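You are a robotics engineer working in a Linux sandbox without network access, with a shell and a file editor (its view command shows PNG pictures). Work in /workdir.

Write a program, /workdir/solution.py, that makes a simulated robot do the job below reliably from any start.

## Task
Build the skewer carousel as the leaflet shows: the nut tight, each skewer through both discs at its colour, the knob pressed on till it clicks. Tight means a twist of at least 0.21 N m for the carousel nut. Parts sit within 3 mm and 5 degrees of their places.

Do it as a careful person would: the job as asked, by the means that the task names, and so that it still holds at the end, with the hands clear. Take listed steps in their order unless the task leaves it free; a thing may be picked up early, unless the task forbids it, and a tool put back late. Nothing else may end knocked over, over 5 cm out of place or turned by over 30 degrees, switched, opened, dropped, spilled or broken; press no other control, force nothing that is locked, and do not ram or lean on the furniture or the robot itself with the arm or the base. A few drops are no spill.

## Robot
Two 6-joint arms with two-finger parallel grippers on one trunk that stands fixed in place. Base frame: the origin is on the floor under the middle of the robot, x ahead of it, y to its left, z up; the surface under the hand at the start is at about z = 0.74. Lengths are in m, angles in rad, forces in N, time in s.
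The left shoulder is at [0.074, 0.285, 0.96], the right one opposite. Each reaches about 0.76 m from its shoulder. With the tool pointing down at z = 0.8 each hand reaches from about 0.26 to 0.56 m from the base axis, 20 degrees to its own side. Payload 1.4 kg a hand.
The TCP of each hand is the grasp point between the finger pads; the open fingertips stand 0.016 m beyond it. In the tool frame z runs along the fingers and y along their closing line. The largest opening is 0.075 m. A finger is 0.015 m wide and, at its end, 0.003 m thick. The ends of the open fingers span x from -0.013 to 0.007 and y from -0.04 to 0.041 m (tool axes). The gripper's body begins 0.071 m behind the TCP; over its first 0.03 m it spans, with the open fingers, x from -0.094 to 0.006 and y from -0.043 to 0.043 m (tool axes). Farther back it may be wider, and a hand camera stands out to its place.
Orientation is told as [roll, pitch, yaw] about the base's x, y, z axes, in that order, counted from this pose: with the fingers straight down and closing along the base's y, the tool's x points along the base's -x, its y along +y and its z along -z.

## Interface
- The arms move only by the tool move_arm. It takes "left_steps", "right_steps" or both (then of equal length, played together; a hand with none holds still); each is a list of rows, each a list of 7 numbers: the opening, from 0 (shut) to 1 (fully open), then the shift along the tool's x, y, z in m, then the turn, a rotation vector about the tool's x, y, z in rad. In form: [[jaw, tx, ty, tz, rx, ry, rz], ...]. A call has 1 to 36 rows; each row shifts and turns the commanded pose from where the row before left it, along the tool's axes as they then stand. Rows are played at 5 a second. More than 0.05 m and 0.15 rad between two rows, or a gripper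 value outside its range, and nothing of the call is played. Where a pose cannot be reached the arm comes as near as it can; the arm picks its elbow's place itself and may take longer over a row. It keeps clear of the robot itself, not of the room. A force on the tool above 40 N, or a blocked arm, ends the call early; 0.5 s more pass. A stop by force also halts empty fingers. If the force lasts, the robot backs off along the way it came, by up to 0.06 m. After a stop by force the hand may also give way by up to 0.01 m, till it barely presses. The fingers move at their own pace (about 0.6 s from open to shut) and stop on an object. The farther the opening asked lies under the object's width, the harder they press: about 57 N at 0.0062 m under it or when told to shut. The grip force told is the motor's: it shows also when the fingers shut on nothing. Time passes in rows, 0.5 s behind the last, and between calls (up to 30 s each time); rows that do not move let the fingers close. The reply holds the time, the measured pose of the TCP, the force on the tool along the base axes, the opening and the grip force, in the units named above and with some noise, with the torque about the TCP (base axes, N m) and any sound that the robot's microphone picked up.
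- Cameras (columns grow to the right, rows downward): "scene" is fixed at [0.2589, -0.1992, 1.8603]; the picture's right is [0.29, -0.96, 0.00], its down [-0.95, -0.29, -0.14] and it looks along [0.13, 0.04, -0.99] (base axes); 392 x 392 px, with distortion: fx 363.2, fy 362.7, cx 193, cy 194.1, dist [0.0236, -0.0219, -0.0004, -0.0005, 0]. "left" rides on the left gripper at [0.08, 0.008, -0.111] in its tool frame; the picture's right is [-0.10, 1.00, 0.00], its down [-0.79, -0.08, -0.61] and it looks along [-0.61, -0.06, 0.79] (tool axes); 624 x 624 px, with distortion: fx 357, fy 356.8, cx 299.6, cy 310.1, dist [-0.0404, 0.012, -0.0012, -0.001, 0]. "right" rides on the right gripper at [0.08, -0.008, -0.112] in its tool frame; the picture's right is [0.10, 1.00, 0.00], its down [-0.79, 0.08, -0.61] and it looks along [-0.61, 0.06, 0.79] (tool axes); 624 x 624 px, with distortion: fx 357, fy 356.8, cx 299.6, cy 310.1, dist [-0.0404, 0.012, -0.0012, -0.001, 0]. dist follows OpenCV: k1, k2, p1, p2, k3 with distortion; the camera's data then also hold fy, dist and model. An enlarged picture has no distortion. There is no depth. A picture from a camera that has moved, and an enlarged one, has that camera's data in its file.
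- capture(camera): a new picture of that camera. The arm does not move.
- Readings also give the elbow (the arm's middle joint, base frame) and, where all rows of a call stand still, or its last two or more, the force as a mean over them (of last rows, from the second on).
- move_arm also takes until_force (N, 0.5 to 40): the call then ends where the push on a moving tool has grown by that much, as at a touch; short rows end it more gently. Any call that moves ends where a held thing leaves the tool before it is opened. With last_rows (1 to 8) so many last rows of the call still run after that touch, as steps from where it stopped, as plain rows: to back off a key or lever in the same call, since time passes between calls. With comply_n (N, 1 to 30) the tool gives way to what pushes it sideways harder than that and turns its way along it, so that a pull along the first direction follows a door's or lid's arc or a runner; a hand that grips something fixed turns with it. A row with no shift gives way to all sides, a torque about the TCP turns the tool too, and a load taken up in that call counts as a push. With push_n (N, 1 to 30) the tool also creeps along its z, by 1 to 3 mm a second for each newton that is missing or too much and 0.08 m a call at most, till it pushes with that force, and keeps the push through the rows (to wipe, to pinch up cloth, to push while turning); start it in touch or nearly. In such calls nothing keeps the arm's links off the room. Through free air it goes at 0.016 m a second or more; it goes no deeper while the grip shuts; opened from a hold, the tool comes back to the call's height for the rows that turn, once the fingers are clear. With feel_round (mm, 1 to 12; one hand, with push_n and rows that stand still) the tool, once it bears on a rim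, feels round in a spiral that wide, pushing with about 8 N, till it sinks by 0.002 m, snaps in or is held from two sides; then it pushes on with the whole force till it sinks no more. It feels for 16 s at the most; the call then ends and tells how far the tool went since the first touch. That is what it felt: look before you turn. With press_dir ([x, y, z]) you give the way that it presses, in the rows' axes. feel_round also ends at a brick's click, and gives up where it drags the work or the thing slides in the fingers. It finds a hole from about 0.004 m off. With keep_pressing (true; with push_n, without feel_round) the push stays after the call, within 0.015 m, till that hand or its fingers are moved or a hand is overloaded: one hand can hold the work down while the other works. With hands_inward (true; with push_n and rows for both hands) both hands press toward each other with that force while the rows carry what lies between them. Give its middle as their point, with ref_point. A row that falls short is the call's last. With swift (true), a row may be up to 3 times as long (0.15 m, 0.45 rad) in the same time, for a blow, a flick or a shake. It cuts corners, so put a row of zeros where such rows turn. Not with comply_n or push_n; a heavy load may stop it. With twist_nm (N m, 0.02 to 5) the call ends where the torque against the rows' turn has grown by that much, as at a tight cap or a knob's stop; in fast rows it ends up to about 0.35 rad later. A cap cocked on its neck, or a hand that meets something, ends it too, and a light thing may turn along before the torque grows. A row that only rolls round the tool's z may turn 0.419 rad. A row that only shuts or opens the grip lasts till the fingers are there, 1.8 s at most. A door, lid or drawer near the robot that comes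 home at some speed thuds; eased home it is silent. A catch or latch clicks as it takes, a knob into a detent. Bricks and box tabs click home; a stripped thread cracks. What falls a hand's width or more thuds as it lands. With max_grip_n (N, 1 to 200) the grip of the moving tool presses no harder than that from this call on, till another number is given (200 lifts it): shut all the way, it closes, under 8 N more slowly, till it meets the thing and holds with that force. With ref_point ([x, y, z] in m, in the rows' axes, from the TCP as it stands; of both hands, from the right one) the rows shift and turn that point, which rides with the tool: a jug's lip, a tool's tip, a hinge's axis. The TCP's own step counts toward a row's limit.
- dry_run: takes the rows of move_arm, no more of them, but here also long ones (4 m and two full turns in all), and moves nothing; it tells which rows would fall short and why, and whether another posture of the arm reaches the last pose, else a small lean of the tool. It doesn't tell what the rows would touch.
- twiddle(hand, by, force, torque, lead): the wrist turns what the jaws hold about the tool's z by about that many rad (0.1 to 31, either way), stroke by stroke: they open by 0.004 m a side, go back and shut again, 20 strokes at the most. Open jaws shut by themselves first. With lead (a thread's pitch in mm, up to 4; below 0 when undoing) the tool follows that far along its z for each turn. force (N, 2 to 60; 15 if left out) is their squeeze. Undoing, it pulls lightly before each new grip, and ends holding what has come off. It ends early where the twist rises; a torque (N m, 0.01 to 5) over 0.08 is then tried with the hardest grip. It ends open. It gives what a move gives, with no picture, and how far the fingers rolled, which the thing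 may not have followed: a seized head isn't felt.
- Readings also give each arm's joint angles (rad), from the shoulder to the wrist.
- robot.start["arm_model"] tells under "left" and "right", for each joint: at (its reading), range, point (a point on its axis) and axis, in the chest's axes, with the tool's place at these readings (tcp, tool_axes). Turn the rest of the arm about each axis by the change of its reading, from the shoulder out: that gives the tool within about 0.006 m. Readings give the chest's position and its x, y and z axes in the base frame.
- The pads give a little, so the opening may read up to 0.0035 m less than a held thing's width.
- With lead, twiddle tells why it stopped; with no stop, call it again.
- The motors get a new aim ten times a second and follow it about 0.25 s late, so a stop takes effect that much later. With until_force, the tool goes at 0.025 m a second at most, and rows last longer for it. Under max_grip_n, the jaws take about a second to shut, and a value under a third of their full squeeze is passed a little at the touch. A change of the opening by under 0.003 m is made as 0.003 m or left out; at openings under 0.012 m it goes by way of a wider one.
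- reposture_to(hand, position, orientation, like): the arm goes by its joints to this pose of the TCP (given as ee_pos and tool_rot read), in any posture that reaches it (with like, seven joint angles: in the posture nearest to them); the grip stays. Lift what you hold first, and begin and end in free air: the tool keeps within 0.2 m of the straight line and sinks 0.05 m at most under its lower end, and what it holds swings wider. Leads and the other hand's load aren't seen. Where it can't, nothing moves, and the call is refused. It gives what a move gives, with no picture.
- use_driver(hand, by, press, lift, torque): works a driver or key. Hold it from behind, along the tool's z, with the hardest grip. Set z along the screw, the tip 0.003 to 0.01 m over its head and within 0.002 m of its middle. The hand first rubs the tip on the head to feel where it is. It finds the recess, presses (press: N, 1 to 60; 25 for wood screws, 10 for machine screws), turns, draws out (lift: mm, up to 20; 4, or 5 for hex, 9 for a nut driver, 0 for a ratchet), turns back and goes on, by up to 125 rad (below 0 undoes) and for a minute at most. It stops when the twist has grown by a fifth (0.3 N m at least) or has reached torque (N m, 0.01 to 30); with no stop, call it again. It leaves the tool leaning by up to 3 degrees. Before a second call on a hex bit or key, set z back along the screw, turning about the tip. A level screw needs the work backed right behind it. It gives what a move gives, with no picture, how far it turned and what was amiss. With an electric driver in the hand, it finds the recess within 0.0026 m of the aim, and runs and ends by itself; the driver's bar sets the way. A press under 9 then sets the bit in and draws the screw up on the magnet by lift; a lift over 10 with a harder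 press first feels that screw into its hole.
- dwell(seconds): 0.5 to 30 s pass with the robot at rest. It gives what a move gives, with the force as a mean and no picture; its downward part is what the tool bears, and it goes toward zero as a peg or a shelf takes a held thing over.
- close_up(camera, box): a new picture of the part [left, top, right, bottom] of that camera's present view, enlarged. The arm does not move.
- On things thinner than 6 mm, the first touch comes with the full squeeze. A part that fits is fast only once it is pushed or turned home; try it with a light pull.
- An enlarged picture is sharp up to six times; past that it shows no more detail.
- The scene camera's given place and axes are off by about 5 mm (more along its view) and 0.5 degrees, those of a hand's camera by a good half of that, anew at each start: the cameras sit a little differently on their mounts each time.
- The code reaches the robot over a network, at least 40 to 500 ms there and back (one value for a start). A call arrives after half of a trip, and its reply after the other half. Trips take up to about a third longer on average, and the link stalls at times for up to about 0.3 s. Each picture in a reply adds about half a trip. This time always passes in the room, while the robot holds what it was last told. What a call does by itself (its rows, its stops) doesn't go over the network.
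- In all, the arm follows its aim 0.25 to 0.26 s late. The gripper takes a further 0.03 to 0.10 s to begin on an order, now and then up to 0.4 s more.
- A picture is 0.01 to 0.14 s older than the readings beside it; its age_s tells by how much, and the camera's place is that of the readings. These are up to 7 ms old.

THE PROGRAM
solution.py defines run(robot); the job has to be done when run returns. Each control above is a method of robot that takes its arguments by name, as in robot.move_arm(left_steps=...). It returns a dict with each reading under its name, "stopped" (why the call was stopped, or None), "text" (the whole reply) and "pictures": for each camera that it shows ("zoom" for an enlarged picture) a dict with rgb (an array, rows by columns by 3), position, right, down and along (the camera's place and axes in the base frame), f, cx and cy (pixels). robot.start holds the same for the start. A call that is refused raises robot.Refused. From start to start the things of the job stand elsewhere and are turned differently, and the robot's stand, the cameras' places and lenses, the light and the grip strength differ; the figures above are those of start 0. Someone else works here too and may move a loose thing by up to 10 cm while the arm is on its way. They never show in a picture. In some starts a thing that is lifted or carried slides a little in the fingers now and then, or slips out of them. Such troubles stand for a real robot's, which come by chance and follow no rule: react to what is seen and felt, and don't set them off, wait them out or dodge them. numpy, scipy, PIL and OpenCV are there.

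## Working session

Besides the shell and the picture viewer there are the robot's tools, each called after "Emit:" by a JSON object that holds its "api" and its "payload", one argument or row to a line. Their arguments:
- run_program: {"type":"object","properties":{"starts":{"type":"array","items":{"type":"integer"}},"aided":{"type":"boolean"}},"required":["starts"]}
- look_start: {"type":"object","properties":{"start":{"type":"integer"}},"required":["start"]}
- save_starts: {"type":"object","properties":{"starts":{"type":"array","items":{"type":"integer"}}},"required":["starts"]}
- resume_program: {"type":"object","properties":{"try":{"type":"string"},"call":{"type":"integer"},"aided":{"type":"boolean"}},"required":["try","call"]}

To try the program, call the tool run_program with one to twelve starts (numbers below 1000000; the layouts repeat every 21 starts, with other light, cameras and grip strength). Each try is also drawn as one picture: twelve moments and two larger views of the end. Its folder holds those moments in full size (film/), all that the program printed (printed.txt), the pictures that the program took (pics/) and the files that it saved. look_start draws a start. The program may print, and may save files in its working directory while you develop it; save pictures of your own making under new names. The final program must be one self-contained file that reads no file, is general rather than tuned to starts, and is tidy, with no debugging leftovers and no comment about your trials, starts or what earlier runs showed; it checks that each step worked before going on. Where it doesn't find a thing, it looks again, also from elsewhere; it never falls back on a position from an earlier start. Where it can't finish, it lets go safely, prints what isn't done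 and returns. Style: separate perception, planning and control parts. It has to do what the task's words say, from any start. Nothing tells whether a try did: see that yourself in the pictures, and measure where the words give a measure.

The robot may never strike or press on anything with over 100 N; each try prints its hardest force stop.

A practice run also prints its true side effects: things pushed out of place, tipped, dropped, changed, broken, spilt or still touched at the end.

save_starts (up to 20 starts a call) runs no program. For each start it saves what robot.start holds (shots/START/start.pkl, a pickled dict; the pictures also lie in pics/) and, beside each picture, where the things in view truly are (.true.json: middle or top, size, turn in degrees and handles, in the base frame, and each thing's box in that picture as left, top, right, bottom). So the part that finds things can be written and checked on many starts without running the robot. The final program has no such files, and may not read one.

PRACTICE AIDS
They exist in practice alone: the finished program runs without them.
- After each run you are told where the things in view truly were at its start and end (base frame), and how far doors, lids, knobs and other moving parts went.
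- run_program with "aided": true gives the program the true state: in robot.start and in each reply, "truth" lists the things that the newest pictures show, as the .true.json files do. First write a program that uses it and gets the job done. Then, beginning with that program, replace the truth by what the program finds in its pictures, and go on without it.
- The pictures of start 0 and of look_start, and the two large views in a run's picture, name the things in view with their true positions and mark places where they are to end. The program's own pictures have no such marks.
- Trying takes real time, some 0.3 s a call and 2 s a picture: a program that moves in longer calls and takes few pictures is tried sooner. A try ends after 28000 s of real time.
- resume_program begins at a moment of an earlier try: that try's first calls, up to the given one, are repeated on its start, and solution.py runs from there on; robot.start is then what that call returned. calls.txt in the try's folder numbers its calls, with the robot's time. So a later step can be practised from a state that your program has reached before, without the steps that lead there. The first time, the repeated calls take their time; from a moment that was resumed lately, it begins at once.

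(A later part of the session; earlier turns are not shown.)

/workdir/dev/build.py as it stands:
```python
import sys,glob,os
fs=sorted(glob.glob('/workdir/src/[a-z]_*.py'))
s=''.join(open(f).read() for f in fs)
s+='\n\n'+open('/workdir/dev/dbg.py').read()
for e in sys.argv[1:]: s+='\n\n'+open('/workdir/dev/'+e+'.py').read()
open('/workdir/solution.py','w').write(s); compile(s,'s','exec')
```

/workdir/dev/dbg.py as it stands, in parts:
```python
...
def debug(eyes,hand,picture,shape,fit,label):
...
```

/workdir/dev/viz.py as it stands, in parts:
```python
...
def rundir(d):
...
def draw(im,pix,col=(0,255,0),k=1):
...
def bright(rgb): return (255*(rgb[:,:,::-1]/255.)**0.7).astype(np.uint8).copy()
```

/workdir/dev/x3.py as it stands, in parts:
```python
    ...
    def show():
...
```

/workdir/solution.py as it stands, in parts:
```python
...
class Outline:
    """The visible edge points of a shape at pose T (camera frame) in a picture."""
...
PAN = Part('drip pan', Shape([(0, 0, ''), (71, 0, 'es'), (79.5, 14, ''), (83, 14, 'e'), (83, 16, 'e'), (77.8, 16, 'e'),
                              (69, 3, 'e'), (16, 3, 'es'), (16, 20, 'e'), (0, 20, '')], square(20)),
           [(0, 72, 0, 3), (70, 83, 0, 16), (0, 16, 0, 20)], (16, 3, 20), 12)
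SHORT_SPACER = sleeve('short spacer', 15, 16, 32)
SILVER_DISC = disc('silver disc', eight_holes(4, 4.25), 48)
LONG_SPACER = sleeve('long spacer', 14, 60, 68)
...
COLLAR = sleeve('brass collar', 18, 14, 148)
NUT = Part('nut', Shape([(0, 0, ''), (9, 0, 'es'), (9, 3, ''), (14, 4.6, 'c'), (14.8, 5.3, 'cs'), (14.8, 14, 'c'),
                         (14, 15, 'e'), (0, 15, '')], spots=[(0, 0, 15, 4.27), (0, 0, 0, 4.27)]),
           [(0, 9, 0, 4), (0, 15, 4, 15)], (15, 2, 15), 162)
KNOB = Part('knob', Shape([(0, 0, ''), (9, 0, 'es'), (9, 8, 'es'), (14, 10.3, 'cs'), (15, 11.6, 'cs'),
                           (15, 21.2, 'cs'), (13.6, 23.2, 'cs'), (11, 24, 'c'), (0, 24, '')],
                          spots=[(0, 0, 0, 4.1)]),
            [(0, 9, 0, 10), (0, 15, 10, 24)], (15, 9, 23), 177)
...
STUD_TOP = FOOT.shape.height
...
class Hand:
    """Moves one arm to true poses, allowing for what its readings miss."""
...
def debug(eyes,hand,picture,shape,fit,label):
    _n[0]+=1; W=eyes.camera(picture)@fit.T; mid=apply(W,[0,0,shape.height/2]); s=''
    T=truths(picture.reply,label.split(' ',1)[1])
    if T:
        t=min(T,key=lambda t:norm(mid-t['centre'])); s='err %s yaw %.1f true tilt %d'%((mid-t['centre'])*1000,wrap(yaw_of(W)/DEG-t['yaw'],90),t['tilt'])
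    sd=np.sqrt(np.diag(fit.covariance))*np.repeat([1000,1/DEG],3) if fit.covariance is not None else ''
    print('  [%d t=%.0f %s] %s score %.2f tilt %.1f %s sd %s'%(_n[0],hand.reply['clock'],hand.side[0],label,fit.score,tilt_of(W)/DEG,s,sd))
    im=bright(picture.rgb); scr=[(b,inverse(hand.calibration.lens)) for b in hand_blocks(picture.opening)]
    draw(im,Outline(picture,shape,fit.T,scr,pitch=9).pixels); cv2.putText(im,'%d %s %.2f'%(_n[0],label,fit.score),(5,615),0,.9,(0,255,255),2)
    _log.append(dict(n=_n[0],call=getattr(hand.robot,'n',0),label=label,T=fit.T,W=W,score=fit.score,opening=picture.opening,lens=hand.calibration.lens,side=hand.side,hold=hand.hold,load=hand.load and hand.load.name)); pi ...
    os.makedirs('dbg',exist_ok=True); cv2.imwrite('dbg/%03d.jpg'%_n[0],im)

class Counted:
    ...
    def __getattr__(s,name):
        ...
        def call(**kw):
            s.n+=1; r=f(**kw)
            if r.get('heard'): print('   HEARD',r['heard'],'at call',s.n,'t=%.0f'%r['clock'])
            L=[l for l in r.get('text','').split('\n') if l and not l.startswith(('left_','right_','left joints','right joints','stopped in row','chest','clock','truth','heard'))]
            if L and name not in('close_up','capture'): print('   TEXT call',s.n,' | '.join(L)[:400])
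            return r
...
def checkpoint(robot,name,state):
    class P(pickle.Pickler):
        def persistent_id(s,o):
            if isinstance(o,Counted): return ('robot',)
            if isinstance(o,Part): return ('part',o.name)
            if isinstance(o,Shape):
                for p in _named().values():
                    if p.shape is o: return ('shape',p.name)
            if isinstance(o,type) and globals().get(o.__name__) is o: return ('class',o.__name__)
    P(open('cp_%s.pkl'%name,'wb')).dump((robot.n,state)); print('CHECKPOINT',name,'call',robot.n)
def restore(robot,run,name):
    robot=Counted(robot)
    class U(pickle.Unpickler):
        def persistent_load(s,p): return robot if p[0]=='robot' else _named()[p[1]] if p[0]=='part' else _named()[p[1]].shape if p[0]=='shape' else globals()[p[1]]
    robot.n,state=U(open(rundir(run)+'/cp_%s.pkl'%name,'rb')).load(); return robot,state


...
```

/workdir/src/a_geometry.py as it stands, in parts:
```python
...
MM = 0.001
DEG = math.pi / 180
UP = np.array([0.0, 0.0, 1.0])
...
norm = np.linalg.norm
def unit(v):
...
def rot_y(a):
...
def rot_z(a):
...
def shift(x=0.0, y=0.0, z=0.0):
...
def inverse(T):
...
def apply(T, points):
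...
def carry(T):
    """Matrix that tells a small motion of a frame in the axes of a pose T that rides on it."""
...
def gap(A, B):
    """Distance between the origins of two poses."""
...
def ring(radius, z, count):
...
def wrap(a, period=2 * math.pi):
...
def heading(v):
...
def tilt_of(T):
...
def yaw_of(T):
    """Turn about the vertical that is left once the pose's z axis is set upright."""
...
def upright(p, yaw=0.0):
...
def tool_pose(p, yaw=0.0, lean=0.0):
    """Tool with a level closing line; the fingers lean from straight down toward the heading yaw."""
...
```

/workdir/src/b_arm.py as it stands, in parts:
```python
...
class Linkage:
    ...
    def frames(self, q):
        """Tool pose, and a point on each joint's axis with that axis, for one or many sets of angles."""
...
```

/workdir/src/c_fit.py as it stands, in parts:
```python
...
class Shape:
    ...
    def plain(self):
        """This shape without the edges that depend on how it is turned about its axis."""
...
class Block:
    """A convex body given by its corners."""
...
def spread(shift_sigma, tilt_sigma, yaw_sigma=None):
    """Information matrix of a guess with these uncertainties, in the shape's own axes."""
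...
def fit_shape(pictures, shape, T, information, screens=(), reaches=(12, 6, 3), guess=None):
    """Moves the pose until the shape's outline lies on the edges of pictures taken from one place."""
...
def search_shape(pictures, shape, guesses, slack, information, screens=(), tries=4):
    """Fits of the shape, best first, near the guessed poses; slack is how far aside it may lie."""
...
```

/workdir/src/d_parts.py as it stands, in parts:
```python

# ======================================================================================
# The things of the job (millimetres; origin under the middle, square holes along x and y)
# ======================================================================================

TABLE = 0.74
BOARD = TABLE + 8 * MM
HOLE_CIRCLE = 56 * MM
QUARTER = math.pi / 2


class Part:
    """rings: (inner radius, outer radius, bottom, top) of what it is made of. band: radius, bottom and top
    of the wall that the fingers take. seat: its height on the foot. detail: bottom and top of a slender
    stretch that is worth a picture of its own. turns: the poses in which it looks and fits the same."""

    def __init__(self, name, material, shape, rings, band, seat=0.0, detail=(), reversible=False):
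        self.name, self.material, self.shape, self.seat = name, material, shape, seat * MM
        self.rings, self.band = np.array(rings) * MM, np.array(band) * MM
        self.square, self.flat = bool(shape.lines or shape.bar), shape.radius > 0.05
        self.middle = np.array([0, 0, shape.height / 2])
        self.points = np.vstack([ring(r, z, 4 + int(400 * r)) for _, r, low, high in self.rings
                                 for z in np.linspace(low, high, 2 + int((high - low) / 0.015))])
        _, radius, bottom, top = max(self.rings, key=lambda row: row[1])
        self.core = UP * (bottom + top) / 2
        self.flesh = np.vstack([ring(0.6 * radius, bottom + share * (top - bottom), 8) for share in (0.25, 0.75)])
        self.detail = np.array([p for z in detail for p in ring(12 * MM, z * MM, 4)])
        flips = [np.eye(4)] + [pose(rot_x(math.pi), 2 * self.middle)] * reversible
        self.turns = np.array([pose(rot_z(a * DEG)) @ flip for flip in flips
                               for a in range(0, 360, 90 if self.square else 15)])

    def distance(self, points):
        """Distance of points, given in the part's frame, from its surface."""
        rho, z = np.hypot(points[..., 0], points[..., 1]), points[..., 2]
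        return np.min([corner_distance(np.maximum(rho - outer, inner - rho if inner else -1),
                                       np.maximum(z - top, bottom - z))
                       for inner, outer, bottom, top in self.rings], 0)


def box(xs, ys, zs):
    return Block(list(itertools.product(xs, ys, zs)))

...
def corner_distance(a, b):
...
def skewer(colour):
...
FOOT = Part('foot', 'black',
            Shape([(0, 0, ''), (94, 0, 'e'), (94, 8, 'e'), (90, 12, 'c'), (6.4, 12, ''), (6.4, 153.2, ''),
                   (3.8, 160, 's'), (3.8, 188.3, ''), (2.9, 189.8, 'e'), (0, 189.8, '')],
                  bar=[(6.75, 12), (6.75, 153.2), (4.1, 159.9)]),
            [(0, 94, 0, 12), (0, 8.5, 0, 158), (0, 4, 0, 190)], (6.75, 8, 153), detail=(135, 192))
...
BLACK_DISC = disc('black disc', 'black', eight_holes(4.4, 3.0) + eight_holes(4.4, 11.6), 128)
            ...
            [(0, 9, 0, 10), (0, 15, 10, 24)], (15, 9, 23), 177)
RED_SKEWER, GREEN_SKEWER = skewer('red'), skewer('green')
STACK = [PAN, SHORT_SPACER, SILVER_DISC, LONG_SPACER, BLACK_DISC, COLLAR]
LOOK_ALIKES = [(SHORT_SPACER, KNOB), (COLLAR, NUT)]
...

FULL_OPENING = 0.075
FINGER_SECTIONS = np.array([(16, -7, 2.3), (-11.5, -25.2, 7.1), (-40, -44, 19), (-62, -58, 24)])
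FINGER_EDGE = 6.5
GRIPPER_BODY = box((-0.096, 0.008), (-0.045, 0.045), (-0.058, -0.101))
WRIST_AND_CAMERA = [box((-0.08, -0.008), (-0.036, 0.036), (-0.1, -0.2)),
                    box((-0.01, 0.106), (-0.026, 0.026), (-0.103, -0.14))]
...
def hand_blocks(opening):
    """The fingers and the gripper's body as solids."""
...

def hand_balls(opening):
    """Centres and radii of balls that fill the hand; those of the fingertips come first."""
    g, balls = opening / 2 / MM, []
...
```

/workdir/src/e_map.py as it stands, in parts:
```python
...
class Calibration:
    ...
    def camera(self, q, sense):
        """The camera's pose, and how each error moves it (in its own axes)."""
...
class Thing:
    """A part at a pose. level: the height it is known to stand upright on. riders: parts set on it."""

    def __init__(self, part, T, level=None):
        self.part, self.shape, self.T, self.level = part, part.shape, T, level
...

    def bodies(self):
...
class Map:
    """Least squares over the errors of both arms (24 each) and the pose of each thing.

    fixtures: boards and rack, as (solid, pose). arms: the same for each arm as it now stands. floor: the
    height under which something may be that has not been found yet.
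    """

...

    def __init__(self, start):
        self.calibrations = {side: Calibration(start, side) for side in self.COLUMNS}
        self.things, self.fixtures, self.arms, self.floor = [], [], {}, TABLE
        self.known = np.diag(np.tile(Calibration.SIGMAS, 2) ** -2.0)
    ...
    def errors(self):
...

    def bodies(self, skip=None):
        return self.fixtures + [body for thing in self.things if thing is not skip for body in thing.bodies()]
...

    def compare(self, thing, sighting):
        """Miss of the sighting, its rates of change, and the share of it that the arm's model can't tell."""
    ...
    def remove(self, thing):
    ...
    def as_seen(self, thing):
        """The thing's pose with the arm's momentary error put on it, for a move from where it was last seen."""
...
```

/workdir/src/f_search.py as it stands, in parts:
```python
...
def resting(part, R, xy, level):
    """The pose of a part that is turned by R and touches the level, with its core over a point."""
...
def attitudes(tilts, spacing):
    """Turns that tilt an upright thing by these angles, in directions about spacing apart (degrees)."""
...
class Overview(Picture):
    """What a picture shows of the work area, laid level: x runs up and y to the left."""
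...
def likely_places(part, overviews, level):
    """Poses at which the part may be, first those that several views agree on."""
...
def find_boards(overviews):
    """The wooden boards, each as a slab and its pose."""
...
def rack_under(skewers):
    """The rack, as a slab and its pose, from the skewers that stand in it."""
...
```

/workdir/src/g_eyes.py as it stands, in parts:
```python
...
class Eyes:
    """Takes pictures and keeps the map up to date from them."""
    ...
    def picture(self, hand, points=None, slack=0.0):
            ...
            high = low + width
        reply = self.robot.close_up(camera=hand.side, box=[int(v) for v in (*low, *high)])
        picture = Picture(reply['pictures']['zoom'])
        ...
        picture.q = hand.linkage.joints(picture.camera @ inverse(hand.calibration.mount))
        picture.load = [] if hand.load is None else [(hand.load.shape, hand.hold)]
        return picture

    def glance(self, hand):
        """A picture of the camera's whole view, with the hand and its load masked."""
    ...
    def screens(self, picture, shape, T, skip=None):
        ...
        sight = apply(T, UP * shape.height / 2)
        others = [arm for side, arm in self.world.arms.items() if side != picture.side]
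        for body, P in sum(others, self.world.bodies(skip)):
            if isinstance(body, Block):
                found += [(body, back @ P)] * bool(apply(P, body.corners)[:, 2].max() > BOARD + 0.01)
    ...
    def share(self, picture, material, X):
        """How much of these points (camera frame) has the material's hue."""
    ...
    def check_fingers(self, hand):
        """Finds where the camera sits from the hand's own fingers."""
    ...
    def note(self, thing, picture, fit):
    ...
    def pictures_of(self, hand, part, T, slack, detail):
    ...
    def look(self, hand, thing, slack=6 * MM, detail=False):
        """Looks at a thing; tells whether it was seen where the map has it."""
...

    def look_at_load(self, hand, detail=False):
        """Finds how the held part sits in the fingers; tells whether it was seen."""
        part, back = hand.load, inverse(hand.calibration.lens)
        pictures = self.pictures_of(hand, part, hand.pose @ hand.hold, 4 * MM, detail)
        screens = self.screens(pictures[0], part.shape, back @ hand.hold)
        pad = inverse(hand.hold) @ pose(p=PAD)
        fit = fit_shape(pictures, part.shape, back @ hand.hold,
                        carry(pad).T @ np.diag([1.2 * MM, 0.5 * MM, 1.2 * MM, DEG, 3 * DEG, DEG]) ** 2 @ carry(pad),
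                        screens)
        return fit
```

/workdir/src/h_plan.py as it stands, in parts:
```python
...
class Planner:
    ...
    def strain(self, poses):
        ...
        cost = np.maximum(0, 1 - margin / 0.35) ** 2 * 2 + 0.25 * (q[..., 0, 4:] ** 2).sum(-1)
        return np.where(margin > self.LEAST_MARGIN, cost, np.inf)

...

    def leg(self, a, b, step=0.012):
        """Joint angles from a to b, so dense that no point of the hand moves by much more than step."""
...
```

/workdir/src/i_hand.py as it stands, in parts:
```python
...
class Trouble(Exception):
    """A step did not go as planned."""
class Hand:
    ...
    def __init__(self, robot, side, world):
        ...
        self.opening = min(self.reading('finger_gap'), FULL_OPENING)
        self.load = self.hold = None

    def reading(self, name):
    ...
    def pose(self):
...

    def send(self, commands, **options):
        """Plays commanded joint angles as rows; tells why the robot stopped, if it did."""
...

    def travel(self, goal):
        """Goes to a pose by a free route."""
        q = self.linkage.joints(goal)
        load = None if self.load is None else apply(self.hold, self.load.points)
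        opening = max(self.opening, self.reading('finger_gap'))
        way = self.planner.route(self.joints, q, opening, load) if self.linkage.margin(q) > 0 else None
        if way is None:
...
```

```bash
cd /workdir; python3 - <<'E'
p='/workdir/src/g_eyes.py'; s=open(p).read()
s=s[:s.index("    def look_at_load(")]
s=s.replace('''        picture.load = [] if hand.load is None else [(hand.load.shape, hand.hold)]
''','''        picture.load = [] if hand.load is None else [(hand.load.shape, hand.hold)]
        picture.partner = hand.partner.solids()
''')
s=s.replace('''        others = [arm for side, arm in self.world.arms.items() if side != picture.side]
        for body, P in sum(others, self.world.bodies(skip)):
''','''        for body, P in self.world.bodies(skip) + picture.partner:
''')
s+='''    def look_at_load(self, hand, detail=False):
        """Finds how the held part sits in the fingers; tells whether it was seen."""
        part, back = hand.load, inverse(hand.calibration.lens)
        pictures = self.pictures_of(hand, part, hand.pose @ hand.hold, 5 * MM, detail)
        screens = self.screens(pictures[0], part.shape, back @ hand.hold)
        pad = inverse(hand.hold) @ pose(p=PAD)
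        firm = carry(pad).T @ np.diag(np.array([1.2 * MM, 0.6 * MM, 1.2 * MM, DEG, 2 * DEG, DEG]) ** -2) @ carry(pad)
        fit = fit_shape(pictures, part.shape, back @ hand.hold, firm, screens, (20, 12, 6, 3))
        swivels = [back @ pose(rot_y(a * DEG), PAD) @ inverse(pad) for a in (0, 4, -4, 9, -9, 16, -16, 25, -25)]
        slid = search_shape(pictures, part.shape, swivels, 10 * MM, firm / 5, screens, 4)[0]
        fit = slid if slid.score > fit.score + 0.06 else fit
        debug(self, pictures, part.shape, fit, ('slid ' if fit is slid else 'load ') + part.name)  # DEBUG
        if fit.score > self.SEEN:
            hand.hold = hand.calibration.lens @ fit.T
        return fit.score > self.SEEN

    def look_at_rider(self, hand, foot, part, place, rise):
        """The pose on the foot of a part that should be at a place or up to rise above it; None if unseen."""
        T = world_pose = self.world.as_seen(foot) @ place
        picture = self.picture(hand, np.vstack([apply(P, part.points) for P in (T, shift(z=rise) @ T)]), 3 * MM)
        T = inverse(self.camera(picture)) @ T
        screens = [s for s in self.screens(picture, part.shape, T) if s[0] is not part.shape or part in SKEWERS]
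        information = spread([0.7 * MM, 0.7 * MM, 3 * MM], DEG, 3 * DEG)
        fit = max((fit_shape([picture], part.shape, T @ shift(z=z), information, screens, (16, 10, 6, 3))
                   for z in np.arange(0, rise + MM, 2 * MM)), key=lambda f: f.score)
        debug(self, [picture], part.shape, fit, 'rider ' + part.name)  # DEBUG
        return place @ inverse(T) @ fit.T if fit.score > self.SEEN else None

    def recognise(self, picture, thing, poses, slack):
        """Fits of a thing's round edges near any of these poses, best first and no two alike."""
        tilt = 4 * DEG if len(poses) == 1 else 12 * DEG
        found = []
        for fit in self.fits([picture], thing.shape.plain(), poses, slack, spread(10 * MM, tilt), thing,
                             min(10, 1 + len(poses))):
            if all(gap(fit.T, other.T) > 4 * MM or fit.T[:3, 2] @ other.T[:3, 2] < 0.99 for other in found):
                found.append(fit)
        return found

    def turned(self, thing, views):
        """Fits of the thing's whole shape, given (picture, fit of its round edges) for some views."""
        shape, marks = thing.shape, thing.shape.marks()
        views = [(picture, fit.T, self.screens(picture, shape, fit.T, thing)) for picture, fit in views]

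        def match(yaw):
            return sum(fit_shape([picture], marks, T @ pose(rot_z(yaw)), spread(0.3 * MM, 0.3 * DEG, 1.5 * DEG),
                                 screens, (5,)).score for picture, T, screens in views)

        def redness(yaw):
            rings = ring(HOLE_CIRCLE + 7 * MM, 4.4 * MM + (BLACK_DISC.seat if thing.part is FOOT else 0), 4)
            return sum(self.share(picture, 'red', apply(T @ pose(rot_z(yaw)), rings)) for picture, T, _ in views)

        yaw = max(np.arange(-45, 45, 3) * DEG, key=match) if thing.part.square else 0.0
        if any(part is BLACK_DISC for part, _ in thing.bodies()):
            yaw = max((yaw, wrap(yaw + QUARTER / 2, QUARTER)), key=redness)
        return [fit_shape([picture], shape, T @ pose(rot_z(yaw)), spread(10 * MM, 3 * DEG), screens, (6, 4, 3))
                for picture, T, screens in views]
'''
s=s.replace("T = world_pose = self","T = self")
open(p,'w').write(s)
p='/workdir/src/e_map.py'; s=open(p).read()
s=s.replace('''    fixtures: boards and rack, as (solid, pose). arms: the same for each arm as it now stands. floor: the
    height under which something may be that has not been found yet.
''','''    fixtures: the boards and the rack, as (solid, pose). floor: the height under which something may be
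    that has not been found yet.
''').replace("self.things, self.fixtures, self.arms, self.floor = [], [], {}, TABLE","self.things, self.fixtures, self.floor = [], [], TABLE")
open(p,'w').write(s)
p='/workdir/src/d_parts.py'; s=open(p).read()
s=s.replace("RED_SKEWER, GREEN_SKEWER = skewer('red'), skewer('green')","SKEWERS = RED_SKEWER, GREEN_SKEWER = skewer('red'), skewer('green')")
s=s.replace('''FULL_OPENING = 0.075
''','''FULL_OPENING = 0.075
PAD = np.array([2.0, 0.0, 11.0]) * MM
''')
s=s.replace('''def hand_balls(opening):''','''def arm_solids(linkage, q, opening):
    """Hand and forearm as (solid, pose)."""
    T, joints, _ = linkage.frames(q)
    corners = np.array(list(itertools.product((-0.035, 0.035), repeat=3)))
    links = [Block(np.vstack([a + corners, b + corners]) - T[:3, 3]) for a, b in zip(joints[2:4], joints[3:5])]
    return [(block, T) for block in hand_blocks(opening) + WRIST_AND_CAMERA] + [(link, pose(p=T[:3, 3])) for link in links]


def hand_balls(opening):''')
open(p,'w').write(s)

p='/workdir/src/h_plan.py'; s=open(p).read()
route=s[s.index("    def leg("):]
s='''

# ======================================================================================
# Planning: room for the hand, viewpoints, grasps and routes
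# ======================================================================================

HOVER = 60 * MM
RETREAT = shift(z=-45 * MM)


def jaw_room(part):
    """The opening with which the fingers pass a part."""
    return 2 * part.band[0] + 14 * MM


def grasps(part):
    """Tool poses, in the part's frame, that have its axis across the pads; and what each shallow one costs."""
    _, bottom, top = part.band
    poses, costs = [], []
    for lean in np.arange(-60 if part.flat else -175, 61 if part.flat else 181, 5) * DEG:
        sine, cosine = math.sin(lean), math.cos(lean)
        drop = 5 * MM * abs(cosine) + max(4.5 * MM * sine, -9 * MM * sine)
        for rise in (0, 2.5 * MM, 5 * MM):
            depth = min(top - bottom - 2.2 * MM - drop, 12 * MM) - rise
            if depth > 0.5 * MM:
                T = tool_pose((top - depth if cosine > -0.01 else bottom + depth) * UP, 0, lean) @ pose(p=-PAD)
                poses += [pose(rot_z(yaw * DEG)) @ T for yaw in range(0, 360, 10)]
                costs += [rise / (3 * MM)] * 36
    return np.array(poses), np.array(costs)


def raised(poses, lifts):
    """Each pose at each of these heights above itself, along a new axis."""
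    return np.array([shift(z=lift) for lift in lifts]) @ np.asarray(poses)[..., None, :, :]


def backed(poses, lifts):
    """The same, but square to the closing line, so that the open fingers stay beside what is between them."""
    closing = np.asarray(poses)[..., :3, 1]
    run = raised(poses, np.zeros(len(lifts)))
    run[..., :3, 3] += unit(UP - closing * closing[..., 2:])[..., None, :] * np.array(lifts)[:, None]
    return run


def hand_points(poses, opening):
    """Points that fill the hand at these poses, and the room that each of them needs."""
    centres, radii = hand_balls(opening)
    need = radii + np.interp(-centres[:, 2], [-0.01, 0.02, 0.07], [1 * MM, 3 * MM, 6 * MM])
    return centres @ np.swapaxes(poses[..., :3, :3], -1, -2) + poses[..., None, :3, 3], need


class Destination:
    """Where a part is to go: down the z axis of one of the places, given in the frame of a thing.

    entry: the height at which it first can touch. deep: how low the hand has to bring it. lean: how the
    fingers had best lean there.
    """

    def __init__(self, part, frame, places, entry, deep, lean):
        self.part, self.frame, self.places = part, frame, np.array(places)
        self.entry, self.deep, self.lean = entry, deep, lean

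    def runs(self, holds):
        """The tool poses that put the part down, for each grasp, each place and each turn of the part."""
        goals = (self.frame.T @ self.places)[:, None] @ self.part.turns
        run = raised(goals @ holds[:, None, None], (self.deep, self.entry + 4 * MM, self.entry + 20 * MM))
        return np.concatenate([run, run[..., :1, :, :] @ RETREAT], -3)

    def costs(self, runs):
        tool = runs[..., 0, :, :]
        return np.abs(np.arctan2(-tool[..., 2, 0], -tool[..., 2, 2]) - self.lean) / (12 * DEG)


class Planner:
    """Plans for one arm among the things of the map."""

    TRAVEL_ROOM = 12 * MM

    def __init__(self, world, side):
        self.world, self.calibration = world, world.calibrations[side]
        self.linkage = self.calibration.linkage
        self.outward = np.sign(self.linkage.base[1])
        self.solids, self.least_margin, self.least_room = [], 0.07, 0.0

    def beside(self, solids):
        """This planner, minding these solids too."""
        other = copy.copy(self)
        other.solids = solids
        return other

    def lenient(self):
        """This planner without its reserves, for a plan that is already under way."""
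        other = copy.copy(self)
        other.least_margin, other.least_room = 0.01, -1.5 * MM
        return other

    def from_robot(self, X):
        """Distance of points from the robot's stand, its mast and the bases of both arms."""
        stand = corner_distance(X[..., 0] - 0.145, X[..., 2] - 0.865)
        base = np.hypot(X[..., 0] - self.linkage.base[0], np.abs(X[..., 1]) - abs(self.linkage.base[1]))
        return np.min([stand, norm(X[..., :2], axis=-1) - 0.1, corner_distance(base - 0.065, X[..., 2] - 1.0)], 0)

    def room(self, q, opening, load=None):
        """For each set of joint angles, the room that hand, forearm and load have beyond what they need."""
        T, joints, _ = self.linkage.frames(q)
        X, need = hand_points(T, opening)
        if load is not None:
            X = np.concatenate([X, load @ np.swapaxes(T[:, :3, :3], 1, 2) + T[:, None, :3, 3]], 1)
            need = np.r_[need, np.zeros(len(load))]
        room = (self.from_robot(X) - need).min(1)
        arm = np.array([[0, 0, 1], [0, 1, 0], [0.2, 0.8, 0], [0.4, 0.6, 0], [0.7, 0.3, 0]]) @ joints[:, 2:5]
        X, need = np.concatenate([X, arm], 1), np.r_[need, np.full(5, 0.05)]
        room = np.minimum(room, (X[..., 2] - self.world.floor - need).min(1))
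        for body, P in self.world.bodies() + self.solids:
            near = (gap(T, P) < 0.42) & (room > -0.02)
            if near.any():
                room[near] = np.minimum(room[near], (body.distance(apply(inverse(P), X[near])) - need).min(1))
        return room - self.least_room

    def strain(self, runs):
        """Cost of how near each run of poses takes the joints to their ends; infinite beyond them."""
        q = self.linkage.joints(runs)
        margin = self.linkage.margin(q).min(-1)
        cost = np.maximum(0, 1 - margin / 0.35) ** 2 * 2 + 0.25 * (q[..., 0, 4:] ** 2).sum(-1)
        return np.where(margin > self.least_margin, cost, np.inf)

    def crowding(self, runs, opening):
        """Cost of how near each run of poses takes the hand to things; infinite where it would touch."""
        cost = np.zeros(len(runs))
        for q in np.swapaxes(self.linkage.joints(runs), 0, 1):
            live = np.isfinite(cost)
            if live.any():
                room = self.room(q[live], opening)
                cost[live] += np.where(room > 0, np.maximum(0, 1 - room / (5 * MM)), np.inf) / runs.shape[1]
        return 2 * cost

    def best(self, cost, runs, opening):
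        """Index of the cheapest run, and its cost; None where there is none."""
        cost = cost + self.strain(runs)
        order = np.argsort(cost, axis=None)[:min(np.isfinite(cost).sum(), 6000)]
        choice, least = None, np.inf
        for first in range(0, len(order), 60):
            batch = np.unravel_index(order[first:first + 60], cost.shape)
            if cost[batch][0] > least - 0.3:
                break
            total = cost[batch] + self.crowding(runs[batch], opening)
            if total.min() < least:
                choice, least = tuple(axis[total.argmin()] for axis in batch), total.min()
        return choice, least

    def rest(self):
        return self.linkage.tool([self.outward * 1.35, -0.15, 1.75, 1.45, 0, 0])

    def outlooks(self, attempt):
        """Poses from which the camera sees the arm's half of the work area; others at each attempt."""
        aside = (0, -0.25, 0.2)[attempt % 3]
        return [tool_pose(self.linkage.base * [1, 1, 0] + rot_z(self.outward * (swing + aside)) @ [far, 0, high],
                          self.outward * (0.6 * swing - aside), lean * DEG)
                for swing, far, high, lean in ((0.3, 0.25, 1.03, 5), (0.2, 0.34, 1.08, 25),
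                                               (-0.5, 0.36, 1.08, 25), (-0.6, 0.3, 1.03, 5))]

    def viewpoint(self, target, bearing, opening, distance=0.21):
        """A pose from which the camera sees a point, turned by about bearing from the arm's own direction."""
        grid = np.array(list(itertools.product(bearing + np.arange(-2, 3) * 15 * DEG, np.arange(5, 40, 10) * DEG,
                                               np.array([14, 22]) * DEG, distance + np.arange(8) * 0.03)))
        poses, costs = [], []
        for yaw, lean, aside, far in grid:
            T = tool_pose((0, 0, 0), heading(target - self.linkage.base) + yaw, lean)
            T[:3, 3] = target - apply(T @ self.calibration.lens, far * np.array([0, -math.sin(aside), math.cos(aside)]))
            poses.append(T)
            costs.append(abs(yaw - bearing) / (12 * DEG) + abs(lean - 20 * DEG) / (25 * DEG) + far / 0.05)
        poses = np.array(poses)
        eyes = (poses @ self.calibration.lens)[:, :3, 3]
        sights = target + (eyes - target)[:, None] * np.linspace(0.3, 1, 25)[:, None]
        blocked = self.world.distance(sights).min(1) < 8 * MM
        choice, cost = self.best(np.array(costs) + 4 * blocked, raised(poses, (0, -self.TRAVEL_ROOM)), opening)
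        return (None if choice is None else poses[choice]), cost

    def picks(self, thing):
        """The grasps by which the thing can be taken, and their costs."""
        holds, cost = grasps(thing.part)
        runs = backed(thing.T @ holds, (0, 0.012, 0.025, HOVER))
        cost = cost + self.strain(runs) + 8 * runs[:, 0, 2, 1] ** 2
        for batch in np.array_split(np.flatnonzero(np.isfinite(cost)), 12):
            cost[batch] += self.crowding(runs[batch], jaw_room(thing.part))
        return holds[np.isfinite(cost)], cost[np.isfinite(cost)]

    def placing(self, destination, holds, cost):
        """The best (grasp, place, turn) with these grasps, as indices, and its cost."""
        runs = destination.runs(holds)
        return self.best(np.reshape(cost, (-1, 1, 1)) + destination.costs(runs), runs, jaw_room(destination.part))

'''+route.replace("self.LEAST_MARGIN","self.least_margin")
open(p,'w').write(s)

p='/workdir/src/i_hand.py'; s=open(p).read()
s=s.replace("        self.load = self.hold = None\n","        self.load = self.hold = self.partner = None\n")
s=s.replace('''    def send(self''','''    def solids(self):
        return arm_solids(self.linkage, self.joints, self.reading('finger_gap'))

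    def send(self''')
s=s.replace('''    def travel(self, goal):
        """Goes to a pose by a free route."""
''','''    def rest(self):
        if gap(self.pose, self.planner.rest()) > 0.03:
            self.travel(self.planner.rest(), alone=False)

    def travel(self, goal, alone=True):
        """Goes to a pose by a free route; with alone, the other hand first gets out of the way."""
        if alone:
            self.partner.rest()
''')
s=s.replace('''        way = self.planner.route(self.joints, q, opening, load) if''','''        planner = self.planner.beside(self.partner.solids())
        way = planner.route(self.joints, q, opening, load) if''')
open(p,'w').write(s)
E
cat > src/j_scout.py <<'E'


# ======================================================================================
# Control: moving the cameras to find things
# ======================================================================================

class Scout:
    """Finds the things of the job and enters them in the map."""

    HINTS_TRIED = 5

    def __init__(self, world, eyes, hands):
        self.world, self.eyes, self.hands = world, eyes, hands
        self.glances, self.views, self.rounds = [], None, 0

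    def face(self, target, bearing, hands=None, distance=0.21):
        """Brings the camera that suits best before a point, and returns its hand."""
        choices = [(*hand.planner.viewpoint(target, bearing, hand.reading('finger_gap'), distance), hand)
                   for hand in hands or self.hands]
        T, _, hand = min(choices, key=lambda c: c[1] + 10 * norm(target - c[2].linkage.base))
        if T is None:
            raise Trouble('no viewpoint')
        hand.travel(T)
        return hand

    def look_around(self):
        self.glances, self.views = [], None
        for hand in sorted(self.hands, key=lambda hand: -gap(hand.pose, hand.planner.rest())):
            for T in hand.planner.outlooks(self.rounds):
                hand.travel(T)
                self.glances.append(self.eyes.glance(hand))
        self.rounds += 1

    def overviews(self):
        if self.views is None:
            self.views = [Overview(picture, self.eyes.camera(picture)) for picture in self.glances]
        return self.views

    def hints(self, part, level):
        """Poses at which the part may be and no known thing is."""
        poses = likely_places(part, self.overviews(), level)
        others = [thing for thing in self.world.things if level < BOARD or thing.part is not FOOT]
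        return [T for T in poses if not any(
            body.distance(apply(inverse(P) @ T, part.core)) < min(0.6 * part.shape.radius, 12 * MM)
            for thing in others for body, P in thing.bodies())]

    def examine(self, kin, hint, slack):
        """Looks from two sides at a place; enters whichever of the kindred things is there, and returns it."""
        part = kin[0].part
        poses = {thing: rest_poses(thing.part, hint) for thing in kin}
        points = np.vstack([apply(T, part.points) for T in poses[kin[0]]])
        distance = 0.19 + 1.1 * part.shape.radius + 0.3 * part.shape.height
        hand = self.face(apply(hint, part.middle), -32 * DEG, distance=distance)
        first = self.eyes.picture(hand, points, slack)
        trials = [(thing, fit) for thing in kin for fit in self.eyes.recognise(first, thing, poses[thing], slack)[:3]]
        debug(self.eyes, [first], *max(((t.shape.plain(), f, 'first ' + t.part.name) for t, f in trials), key=lambda x: x[1].score))  # DEBUG
        trials = [(thing, fit, self.eyes.camera(first) @ fit.T) for thing, fit in trials if fit.score > Eyes.SEEN]
        if not trials:
            keep('examine', dict(kin=[t.part.name for t in kin], hint=hint, slack=slack, pictures=[first], world=self.world))  # DEBUG
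            return None
        thing, _, T = max(trials, key=lambda trial: trial[1].score)
        self.face(apply(T, thing.part.middle), 32 * DEG, [hand], distance)
        second = self.eyes.picture(hand, apply(T, thing.part.points), 0.6 * slack)
        keep('examine', dict(kin=[t.part.name for t in kin], hint=hint, slack=slack, pictures=[first, second], world=self.world))  # DEBUG
        pairs = [(thing, fit, self.eyes.recognise(second, thing, [T], 0.6 * slack)[0]) for thing, fit, T in trials]
        thing, *fits = max(pairs, key=lambda pair: pair[1].score + pair[2].score)
        print('   pairs', ' | '.join('%s %d %.2f %.2f' % (t.part.name, tilt_of(self.eyes.camera(first) @ a.T) / DEG, a.score, b.score) for t, a, b in pairs))  # DEBUG
        if not self.eyes.believable(thing, (first, second), fits):
            return None
        fits = self.eyes.turned(thing, list(zip((first, second), fits)))
        thing.T = self.eyes.camera(first) @ fits[0].T
        thing.memory = thing.T, spread(0.1, 1.0)
        self.world.things.append(thing)
        for picture, fit in zip((first, second), fits):
            self.eyes.note(thing, picture, fit)
            debug(self.eyes, [picture], thing.shape, fit, 'found ' + thing.part.name)  # DEBUG
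        return thing

    def search(self, thing, wanted, slack):
        """Tries the likeliest places of the latest glances; tells whether the thing's part was found."""
        top, level = thing.part, BOARD - 2 * MM
        for rider, T in thing.riders:
            top, level = (rider, TABLE + T[2, 3]) if rider.flat else (top, level)
        for hint in self.hints(top, level)[:self.HINTS_TRIED]:
            hint = upright([*hint[:2, 3], TABLE], yaw_of(thing.T)) if thing.part is FOOT else hint
            kin = [thing] + [Thing(other, hint) for pair in LOOK_ALIKES if top in pair for other in pair if other is not top]
            if self.world.distance(apply(hint, thing.part.core)) > 0 or thing.part in SKEWERS or top.flat:
                found = self.examine(kin, hint, slack)
                if found is thing:
                    return True
                if found is not None and found.part not in wanted():
                    self.world.things.remove(found)
        return False
E
cat >> src/f_search.py <<'E'


def rest_poses(part, hint):
    """The poses in which a part may rest where it is hinted at."""
    if part.flat or (part.shape.height > 3 * part.shape.radius and tilt_of(hint) < 0.1):
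        return [hint]
    tilts = (0, 22, 45, 68, 90, 112, 135, 158, 180)[:5 if len(part.turns) == 8 else 9]
    turns = attitudes([90], 10) if part.shape.height > 3 * part.shape.radius else attitudes(tilts, 25)
    return [resting(part, R, apply(hint, part.core)[:2], BOARD - 4 * MM) for R in turns]
E
cat >> src/g_eyes.py <<'E'

    def believable(self, thing, pictures, fits):
        """Whether two fits show one and the same thing, of the right hue and resting on something."""
        part = thing.part
        poses = [self.camera(picture) @ fit.T for picture, fit in zip(pictures, fits)]
        lowest = np.mean([apply(T, part.points)[:, 2].min() for T in poses])
        hue = 1.0 if part.material in ('black', 'steel') else np.mean(
            [self.share(picture, part.material, apply(fit.T, part.flesh)) for picture, fit in zip(pictures, fits)])
        print('   believe low %.0f hue %.2f apart %.1f %.1f' % ((lowest - TABLE) / MM, hue, gap(*poses) / MM, math.acos(min(1, poses[0][:3, 2] @ poses[1][:3, 2])) / DEG))  # DEBUG
        return min(fit.score for fit in fits) > self.SEEN and hue > 0.4 and -0.015 < lowest - TABLE < 0.035
E
```

```text
(no output)
```

```bash
cd /workdir; cat > src/j_scout.py <<'E'


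# ======================================================================================
# Control: moving the cameras to find things
# ======================================================================================

class Scout:
    """Finds the missing things of the job and enters them in the map."""

    ROUNDS, HINTS_TRIED = 3, 4

    def __init__(self, world, eyes, hands, things):
        self.world, self.eyes, self.hands, self.missing = world, eyes, hands, list(things)
        self.glances, self.views, self.tried, self.rounds = [], None, [], 0

    def lose(self, thing):
        if thing in self.world.things:
            self.world.remove(thing)
        self.missing.insert(0 if thing.part is FOOT else len(self.missing), thing)

    def face(self, target, bearing, hands=None, distance=0.21):
        """Brings the camera that suits best before a point, and returns its hand."""
        choices = [(*hand.planner.viewpoint(target, bearing, hand.reading('finger_gap'), distance), hand)
                   for hand in hands or [hand for hand in self.hands if hand.load is None]]
        T, _, hand = min(choices, key=lambda c: c[1] + 10 * norm(target - c[2].linkage.base))
        if T is None:
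            raise Trouble('no viewpoint')
        hand.travel(T)
        return hand

    def look_around(self):
        self.glances, self.views, self.tried = [], None, []
        for hand in sorted(self.hands, key=lambda hand: -gap(hand.pose, hand.planner.rest())):
            for T in hand.planner.outlooks(self.rounds):
                hand.travel(T)
                self.glances.append(self.eyes.glance(hand))
        self.rounds += 1

    def overviews(self):
        if self.views is None:
            self.views = [Overview(picture, self.eyes.camera(picture)) for picture in self.glances]
        return self.views

    def hints(self, thing):
        """Poses at which the thing may be; a foot that carries things shows by the topmost flat one."""
        top, level = thing.part, TABLE if thing.part is FOOT else BOARD - 2 * MM
        for rider, T in thing.riders:
            top, level = (rider, TABLE + T[2, 3]) if rider.flat else (top, level)
        poses = likely_places(top, self.overviews(), level)
        return [upright([*T[:2, 3], TABLE], yaw_of(thing.T)) if thing.part is FOOT else T for T in poses]

    def examine(self, kin, hint):
        """Looks from two sides at a place. Returns which of the kindred things is there, with its views."""
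        part = kin[0].part
        slack = 0.035 if part.flat else 0.012 if part in SKEWERS else 0.018
        distance = 0.19 + 1.1 * part.shape.radius + 0.3 * part.shape.height
        poses = {thing: rest_poses(thing.part, hint) for thing in kin}
        hand = self.face(apply(hint, part.middle), -32 * DEG, distance=distance)
        first = self.eyes.picture(hand, np.vstack([apply(T, part.points) for T in poses[kin[0]]]), slack)
        trials = [(thing, fit) for thing in kin for fit in self.eyes.recognise(first, thing, poses[thing], slack)[:3]]
        debug(self.eyes, [first], *max(((t.shape.plain(), f, 'first ' + t.part.name) for t, f in trials), key=lambda x: x[1].score))  # DEBUG
        trials = [(thing, fit, self.eyes.camera(first) @ fit.T) for thing, fit in trials if fit.score > Eyes.SEEN]
        if not trials:
            return None, []
        thing, _, T = max(trials, key=lambda trial: trial[1].score)
        self.face(apply(T, thing.part.middle), 32 * DEG, [hand], distance)
        second = self.eyes.picture(hand, apply(T, thing.part.points), 0.7 * slack)
        keep('examine', part.name, hint, [first, second], self.eyes)  # DEBUG
        pairs = [(thing, fit, self.eyes.recognise(second, thing, [T], 0.7 * slack)[0]) for thing, fit, T in trials]
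        thing, *fits = max(pairs, key=lambda pair: pair[1].score + pair[2].score)
        print('   pairs', ' | '.join('%s %d %.2f %.2f' % (t.part.name, tilt_of(self.eyes.camera(first) @ a.T) / DEG, a.score, b.score) for t, a, b in pairs))  # DEBUG
        views = list(zip((first, second), fits))
        return (thing, views) if self.eyes.believable(thing, views) else (None, [])

    def enter(self, thing, views):
        fits = self.eyes.turned(thing, views)
        thing.T = self.eyes.camera(views[0][0]) @ fits[0].T
        thing.memory = thing.T, spread(0.1, 1.0)
        self.world.things.append(thing)
        self.missing.remove(thing)
        for (picture, _), fit in zip(views, fits):
            self.eyes.note(thing, picture, fit)
            debug(self.eyes, [picture], thing.shape, fit, 'found ' + thing.part.name)  # DEBUG

    def study(self, thing):
        """More views of a large thing, which also tell the arms' errors."""
        hand = next(hand for hand in self.hands if hand.side == thing.sightings[-1].side)
        views = [(hand, 0)] + [(hand.partner, a) for a in (0, -32, 32) if thing.part is FOOT]
        for hand, bearing in views:
            self.face(apply(thing.T, thing.part.middle), bearing * DEG, [hand], 0.3 if thing.part is FOOT else 0.22)
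            self.eyes.look(hand, thing, 0.035, detail=thing.part is FOOT and bearing == 0)
        self.views = None

    def search(self, thing):
        """Tries the likeliest places that the latest glances show."""
        part, count = thing.part, 0
        others = [other for pair in LOOK_ALIKES if part in pair for other in pair if other is not part]
        kin = [thing] + [next((t for t in self.missing if t.part is other), Thing(other)) for other in others]
        for hint in self.hints(thing):
            core = apply(hint, part.core)
            taken = self.world.distance(core, fixtures=False) < min(0.6 * part.shape.radius, 10 * MM)
            if taken or any(other is part and norm(core - spot) < 12 * MM for other, spot in self.tried):
                continue
            self.tried.append((part, core))
            found, views = self.examine(kin, hint)
            if found in self.missing:
                self.enter(found, views)
            count += 1
            if found is thing or count == self.HINTS_TRIED:
                return

    def find_missing(self):
        """Searches for all that is missing, and again from elsewhere, until it is found or the rounds are over."""
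        try:
            for _ in range(self.ROUNDS):
                for k, thing in enumerate(list(self.missing)):
                    self.world.floor = BOARD + 5 * MM + max([t.shape.height for t in self.missing] + [0.04])
                    if k == 0:
                        self.look_around()
                    if thing in self.missing:
                        self.search(thing)
                        if thing.part.flat and thing not in self.missing:
                            self.study(thing)
        finally:
            self.world.floor = TABLE
        if not self.world.fixtures:
            racked = [thing for thing in self.world.things if thing.part in SKEWERS and tilt_of(thing.T) < 0.2]
            self.world.fixtures = find_boards(self.overviews()) + ([rack_under(racked)] if len(racked) > 1 else [])
E
python3 - <<'E'
p='/workdir/src/g_eyes.py'; s=open(p).read()
a=s.index("    def believable(")
s=s[:a]+'''    def believable(self, thing, views):
        """Whether the fits show a thing of the right hue that rests on something and is not yet in the map."""
        part = thing.part
        poses = [self.camera(picture) @ fit.T for picture, fit in views]
        lowest = np.mean([apply(T, part.points)[:, 2].min() for T in poses])
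        hue = 1.0 if part.material in ('black', 'steel') else np.mean(
            [self.share(picture, part.material, apply(fit.T, part.flesh)) for picture, fit in views])
        print('   believe low %.0f hue %.2f apart %.1f %.1f' % ((lowest - TABLE) / MM, hue, gap(*poses) / MM, math.acos(min(1, poses[0][:3, 2] @ poses[1][:3, 2])) / DEG))  # DEBUG
        return (min(fit.score for _, fit in views) > self.SEEN and hue > 0.4 and -0.015 < lowest - TABLE < 0.035
                and self.world.distance(apply(poses[0], part.core), fixtures=False) > 2 * MM)
'''
open(p,'w').write(s)
p='/workdir/src/e_map.py'; s=open(p).read()
a=s.index("    def bodies(self, skip"); b=s.index("    def compare(")
s=s[:a]+'''    def bodies(self, skip=None, fixtures=True):
        return self.fixtures * fixtures + [body for thing in self.things if thing is not skip for body in thing.bodies()]

    def distance(self, points, fixtures=True):
        """Distance of points from the nearest thing or fixture."""
        distances = [body.distance(apply(inverse(T), points)) for body, T in self.bodies(None, fixtures)]
        return np.min(distances + [np.ones(np.shape(points)[:-1])], 0)

'''+s[b:]
s=s.replace("def __init__(self, part, T, level=None):","def __init__(self, part, T=np.eye(4), level=None):")
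open(p,'w').write(s)
E
cat > dev/dbg.py <<'E'
import sys,pickle,os,time; sys.path.insert(0,'/workdir/dev')
from viz import *
np.set_printoptions(precision=1,suppress=True,linewidth=200)
_n=[0]; _seen={}
def truths(L,name): return [t for t in L if name.split()[-1] in t['name'] and name.split()[0] in t['name']]
def true_pose(t,part):
    return upright(np.array(t['centre'])-part.middle,t['yaw']*DEG)
def debug(eyes,pictures,shape,fit,label):
    picture=pictures[0]; _n[0]+=1; W=eyes.camera(picture)@fit.T; mid=apply(W,[0,0,shape.height/2]); s=''
    T=truths(picture.truth,label.split(' ',1)[1])
    if T:
        t=min(T,key=lambda t:norm(mid-t['centre'])); s='err %s yaw %.1f true tilt %d'%((mid-t['centre'])*1000,wrap(yaw_of(W)/DEG-t['yaw'],90),t['tilt'])
    else: s='at %s'%(mid*1000)
    print('  [%d c%d %s] %s %.2f tilt %.1f %s'%(_n[0],getattr(eyes.robot,'n',0),picture.side[0],label,fit.score,tilt_of(W)/DEG,s))
    ims=[]
    for picture in pictures:
        im=bright(picture.rgb); scr=[(b,inverse(eyes.world.calibrations[picture.side].lens)) for b in hand_blocks(picture.opening)]
        draw(im,Outline(picture,shape,fit.T,scr,pitch=11).pixels); ims.append(im)
    im=ims[0]
    if len(ims)>1: im[:260,-260:]=cv2.resize(ims[1],(260,260),interpolation=cv2.INTER_AREA)
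    cv2.putText(im,'%d %s %.2f'%(_n[0],label,fit.score),(5,615),0,.9,(0,255,255),2)
    os.makedirs('dbg',exist_ok=True); cv2.imwrite('dbg/%03d.jpg'%_n[0],im)
def slim(p,eyes):
    d={k:v for k,v in p.__dict__.items() if k not in('_tones','partner','load')}; d['guess']=eyes.camera(p); d['lens']=eyes.world.calibrations[p.side].lens; return d
def keep(kind,name,hint,pictures,eyes):
    os.makedirs('keep',exist_ok=True); pickle.dump((name,hint,[slim(p,eyes) for p in pictures]),open('keep/%s_%03d.pkl'%(kind,_n[0]),'wb'))
class Counted:
    def __init__(s,robot,n=0): s._r=robot; s.n=n; s.start=robot.start; s.Refused=robot.Refused
    def __getattr__(s,name):
        f=getattr(s._r,name)
        def call(**kw):
            s.n+=1; r=f(**kw)
            for t in r.get('truth',[]): _seen[t['name'] if 'skewer' not in t['name'] or 'disc' in t['name'] else (t['name'],round(t['centre'][0],2))]=t
            if r.get('heard'): print('   HEARD',r['heard'],'at call',s.n,'t=%.0f'%r['clock'])
            L=[l for l in r.get('text','').split('\n') if l and not l.startswith(('left_','right_','left joints','right joints','stopped in row','chest','clock','truth','heard'))]
            if L and name not in('close_up','capture'): print('   TEXT call',s.n,' | '.join(L)[:300])
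            return r
        return call
def _named(): return {v.name:v for v in globals().values() if isinstance(v,Part)}
def checkpoint(robot,name,state):
    class P(pickle.Pickler):
        def persistent_id(s,o):
            if isinstance(o,Counted): return ('robot',)
            if isinstance(o,Part): return ('part',o.name)
            if isinstance(o,Overview): return ('none',)
            if isinstance(o,Shape):
                for p in _named().values():
                    if p.shape is o: return ('shape',p.name)
            if isinstance(o,type) and globals().get(o.__name__) is o: return ('class',o.__name__)
        def reducer_override(s,o):
            if isinstance(o,Picture): o._tones={}
            return NotImplemented
    P(open('cp_%s.pkl'%name,'wb')).dump((robot.n,state)); print('CHECKPOINT',name,'call',robot.n)
def restore(robot,run,name):
    robot=Counted(robot) if robot else None
    class U(pickle.Unpickler):
        def persistent_load(s,p): return robot if p[0]=='robot' else None if p[0]=='none' else _named()[p[1]] if p[0]=='part' else _named()[p[1]].shape if p[0]=='shape' else globals()[p[1]]
    n,state=U(open(rundir(run)+'/cp_%s.pkl'%name,'rb')).load()
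    if robot: robot.n=n
    return robot,state
E
cat > dev/x5.py <<'E'
def run(robot):
    robot=Counted(robot); world=Map(robot.start); eyes=Eyes(robot,world); H=[Hand(robot,s,world) for s in ('left','right')]
    H[0].partner,H[1].partner=H[1],H[0]
    foot=Thing(FOOT,level=TABLE)
    things=[foot]+[Thing(p) for p in (PAN,SILVER_DISC,BLACK_DISC)+4*SKEWERS+(LONG_SPACER,SHORT_SPACER,KNOB,COLLAR,NUT)]
    scout=Scout(world,eyes,H,things); t0=time.time()
    world.floor=BOARD+STUD_TOP
    for h in H: h.rest()
    for h in H: eyes.check_fingers(h)
    scout.find_missing()
    pickle.dump(([slim(p,eyes) for p in scout.glances],list(_seen.values())),open('glances.pkl','wb'))
    scout.glances=[]; scout.views=None
    for h in H: h.rest()
    checkpoint(robot,'survey',(world,eyes,H,foot,scout))
    out=[]
    for t in world.things:
        T=truths(_seen.values(),t.part.name); m=apply(t.T,t.part.middle)
        if T:
            r=min(T,key=lambda r:norm(m-r['centre'])); out.append('%s %s y%.0f t%.0f/%d'%(t.part.name[:8],np.int32(np.rint((m-r['centre'])*1000)),wrap(yaw_of(t.T)/DEG-r['yaw'],90)*t.part.square,tilt_of(t.T)/DEG,r['tilt']))
        else: out.append('%s at %s t%.0f'%(t.part.name,np.int32(m*1000),tilt_of(t.T)/DEG))
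    open('summary.txt','w').write('missing %s rounds %d calls %d t=%.0f real %.0f | '%([t.part.name for t in scout.missing],scout.rounds,robot.n,H[0].reply['clock'],time.time()-t0)+'; '.join(out)+'\n')
    print('\n'*30)
E
python3 dev/build.py x5; python3 - <<'E'
import sys; sys.path.insert(0,'/workdir/dev')
g={}; exec(open('/workdir/solution.py').read(),g)
import pickle,time
st=pickle.load(open('/workdir/shots/3/start.pkl','rb'))
class R: start=st
w=g['Map'](st); H=[g['Hand'](R,s,w) for s in ('left','right')]; H[0].partner,H[1].partner=H[1],H[0]
w.floor=.94
import numpy as np
for h in H:
    t=time.time(); print(h.planner.viewpoint(np.array([.5,.1,.8]),0.5,.075,.3),time.time()-t)
    print(h.planner.beside(h.partner.solids()).route(h.joints,h.linkage.joints(h.planner.rest()),.075))
E
```

```text
(array([[-0.9, -0.1,  0.4,  0.4],
       [-0.1,  1. ,  0. ,  0.1],
       [-0.4,  0. , -0.9,  1. ],
       [ 0. ,  0. ,  0. ,  1. ]]), np.float64(6.910690982094341)) 0.016460418701171875
[[-0.8  0.3  1.5  1.4  0.   0.8]
 [ 1.4 -0.1  1.7  1.4  0.  -0. ]]
(array([[-0.3, -0.9,  0.2,  0.5],
       [-0.8,  0.3,  0.5, -0. ],
       [-0.6,  0. , -0.8,  1. ],
       [ 0. ,  0. ,  0. ,  1. ]]), np.float64(7.943491244549619)) 0.018248319625854492
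[[-0.7  0.1  1.7  1.3 -0.   0.7]
 [-1.4 -0.1  1.8  1.4 -0.   0. ]]
```

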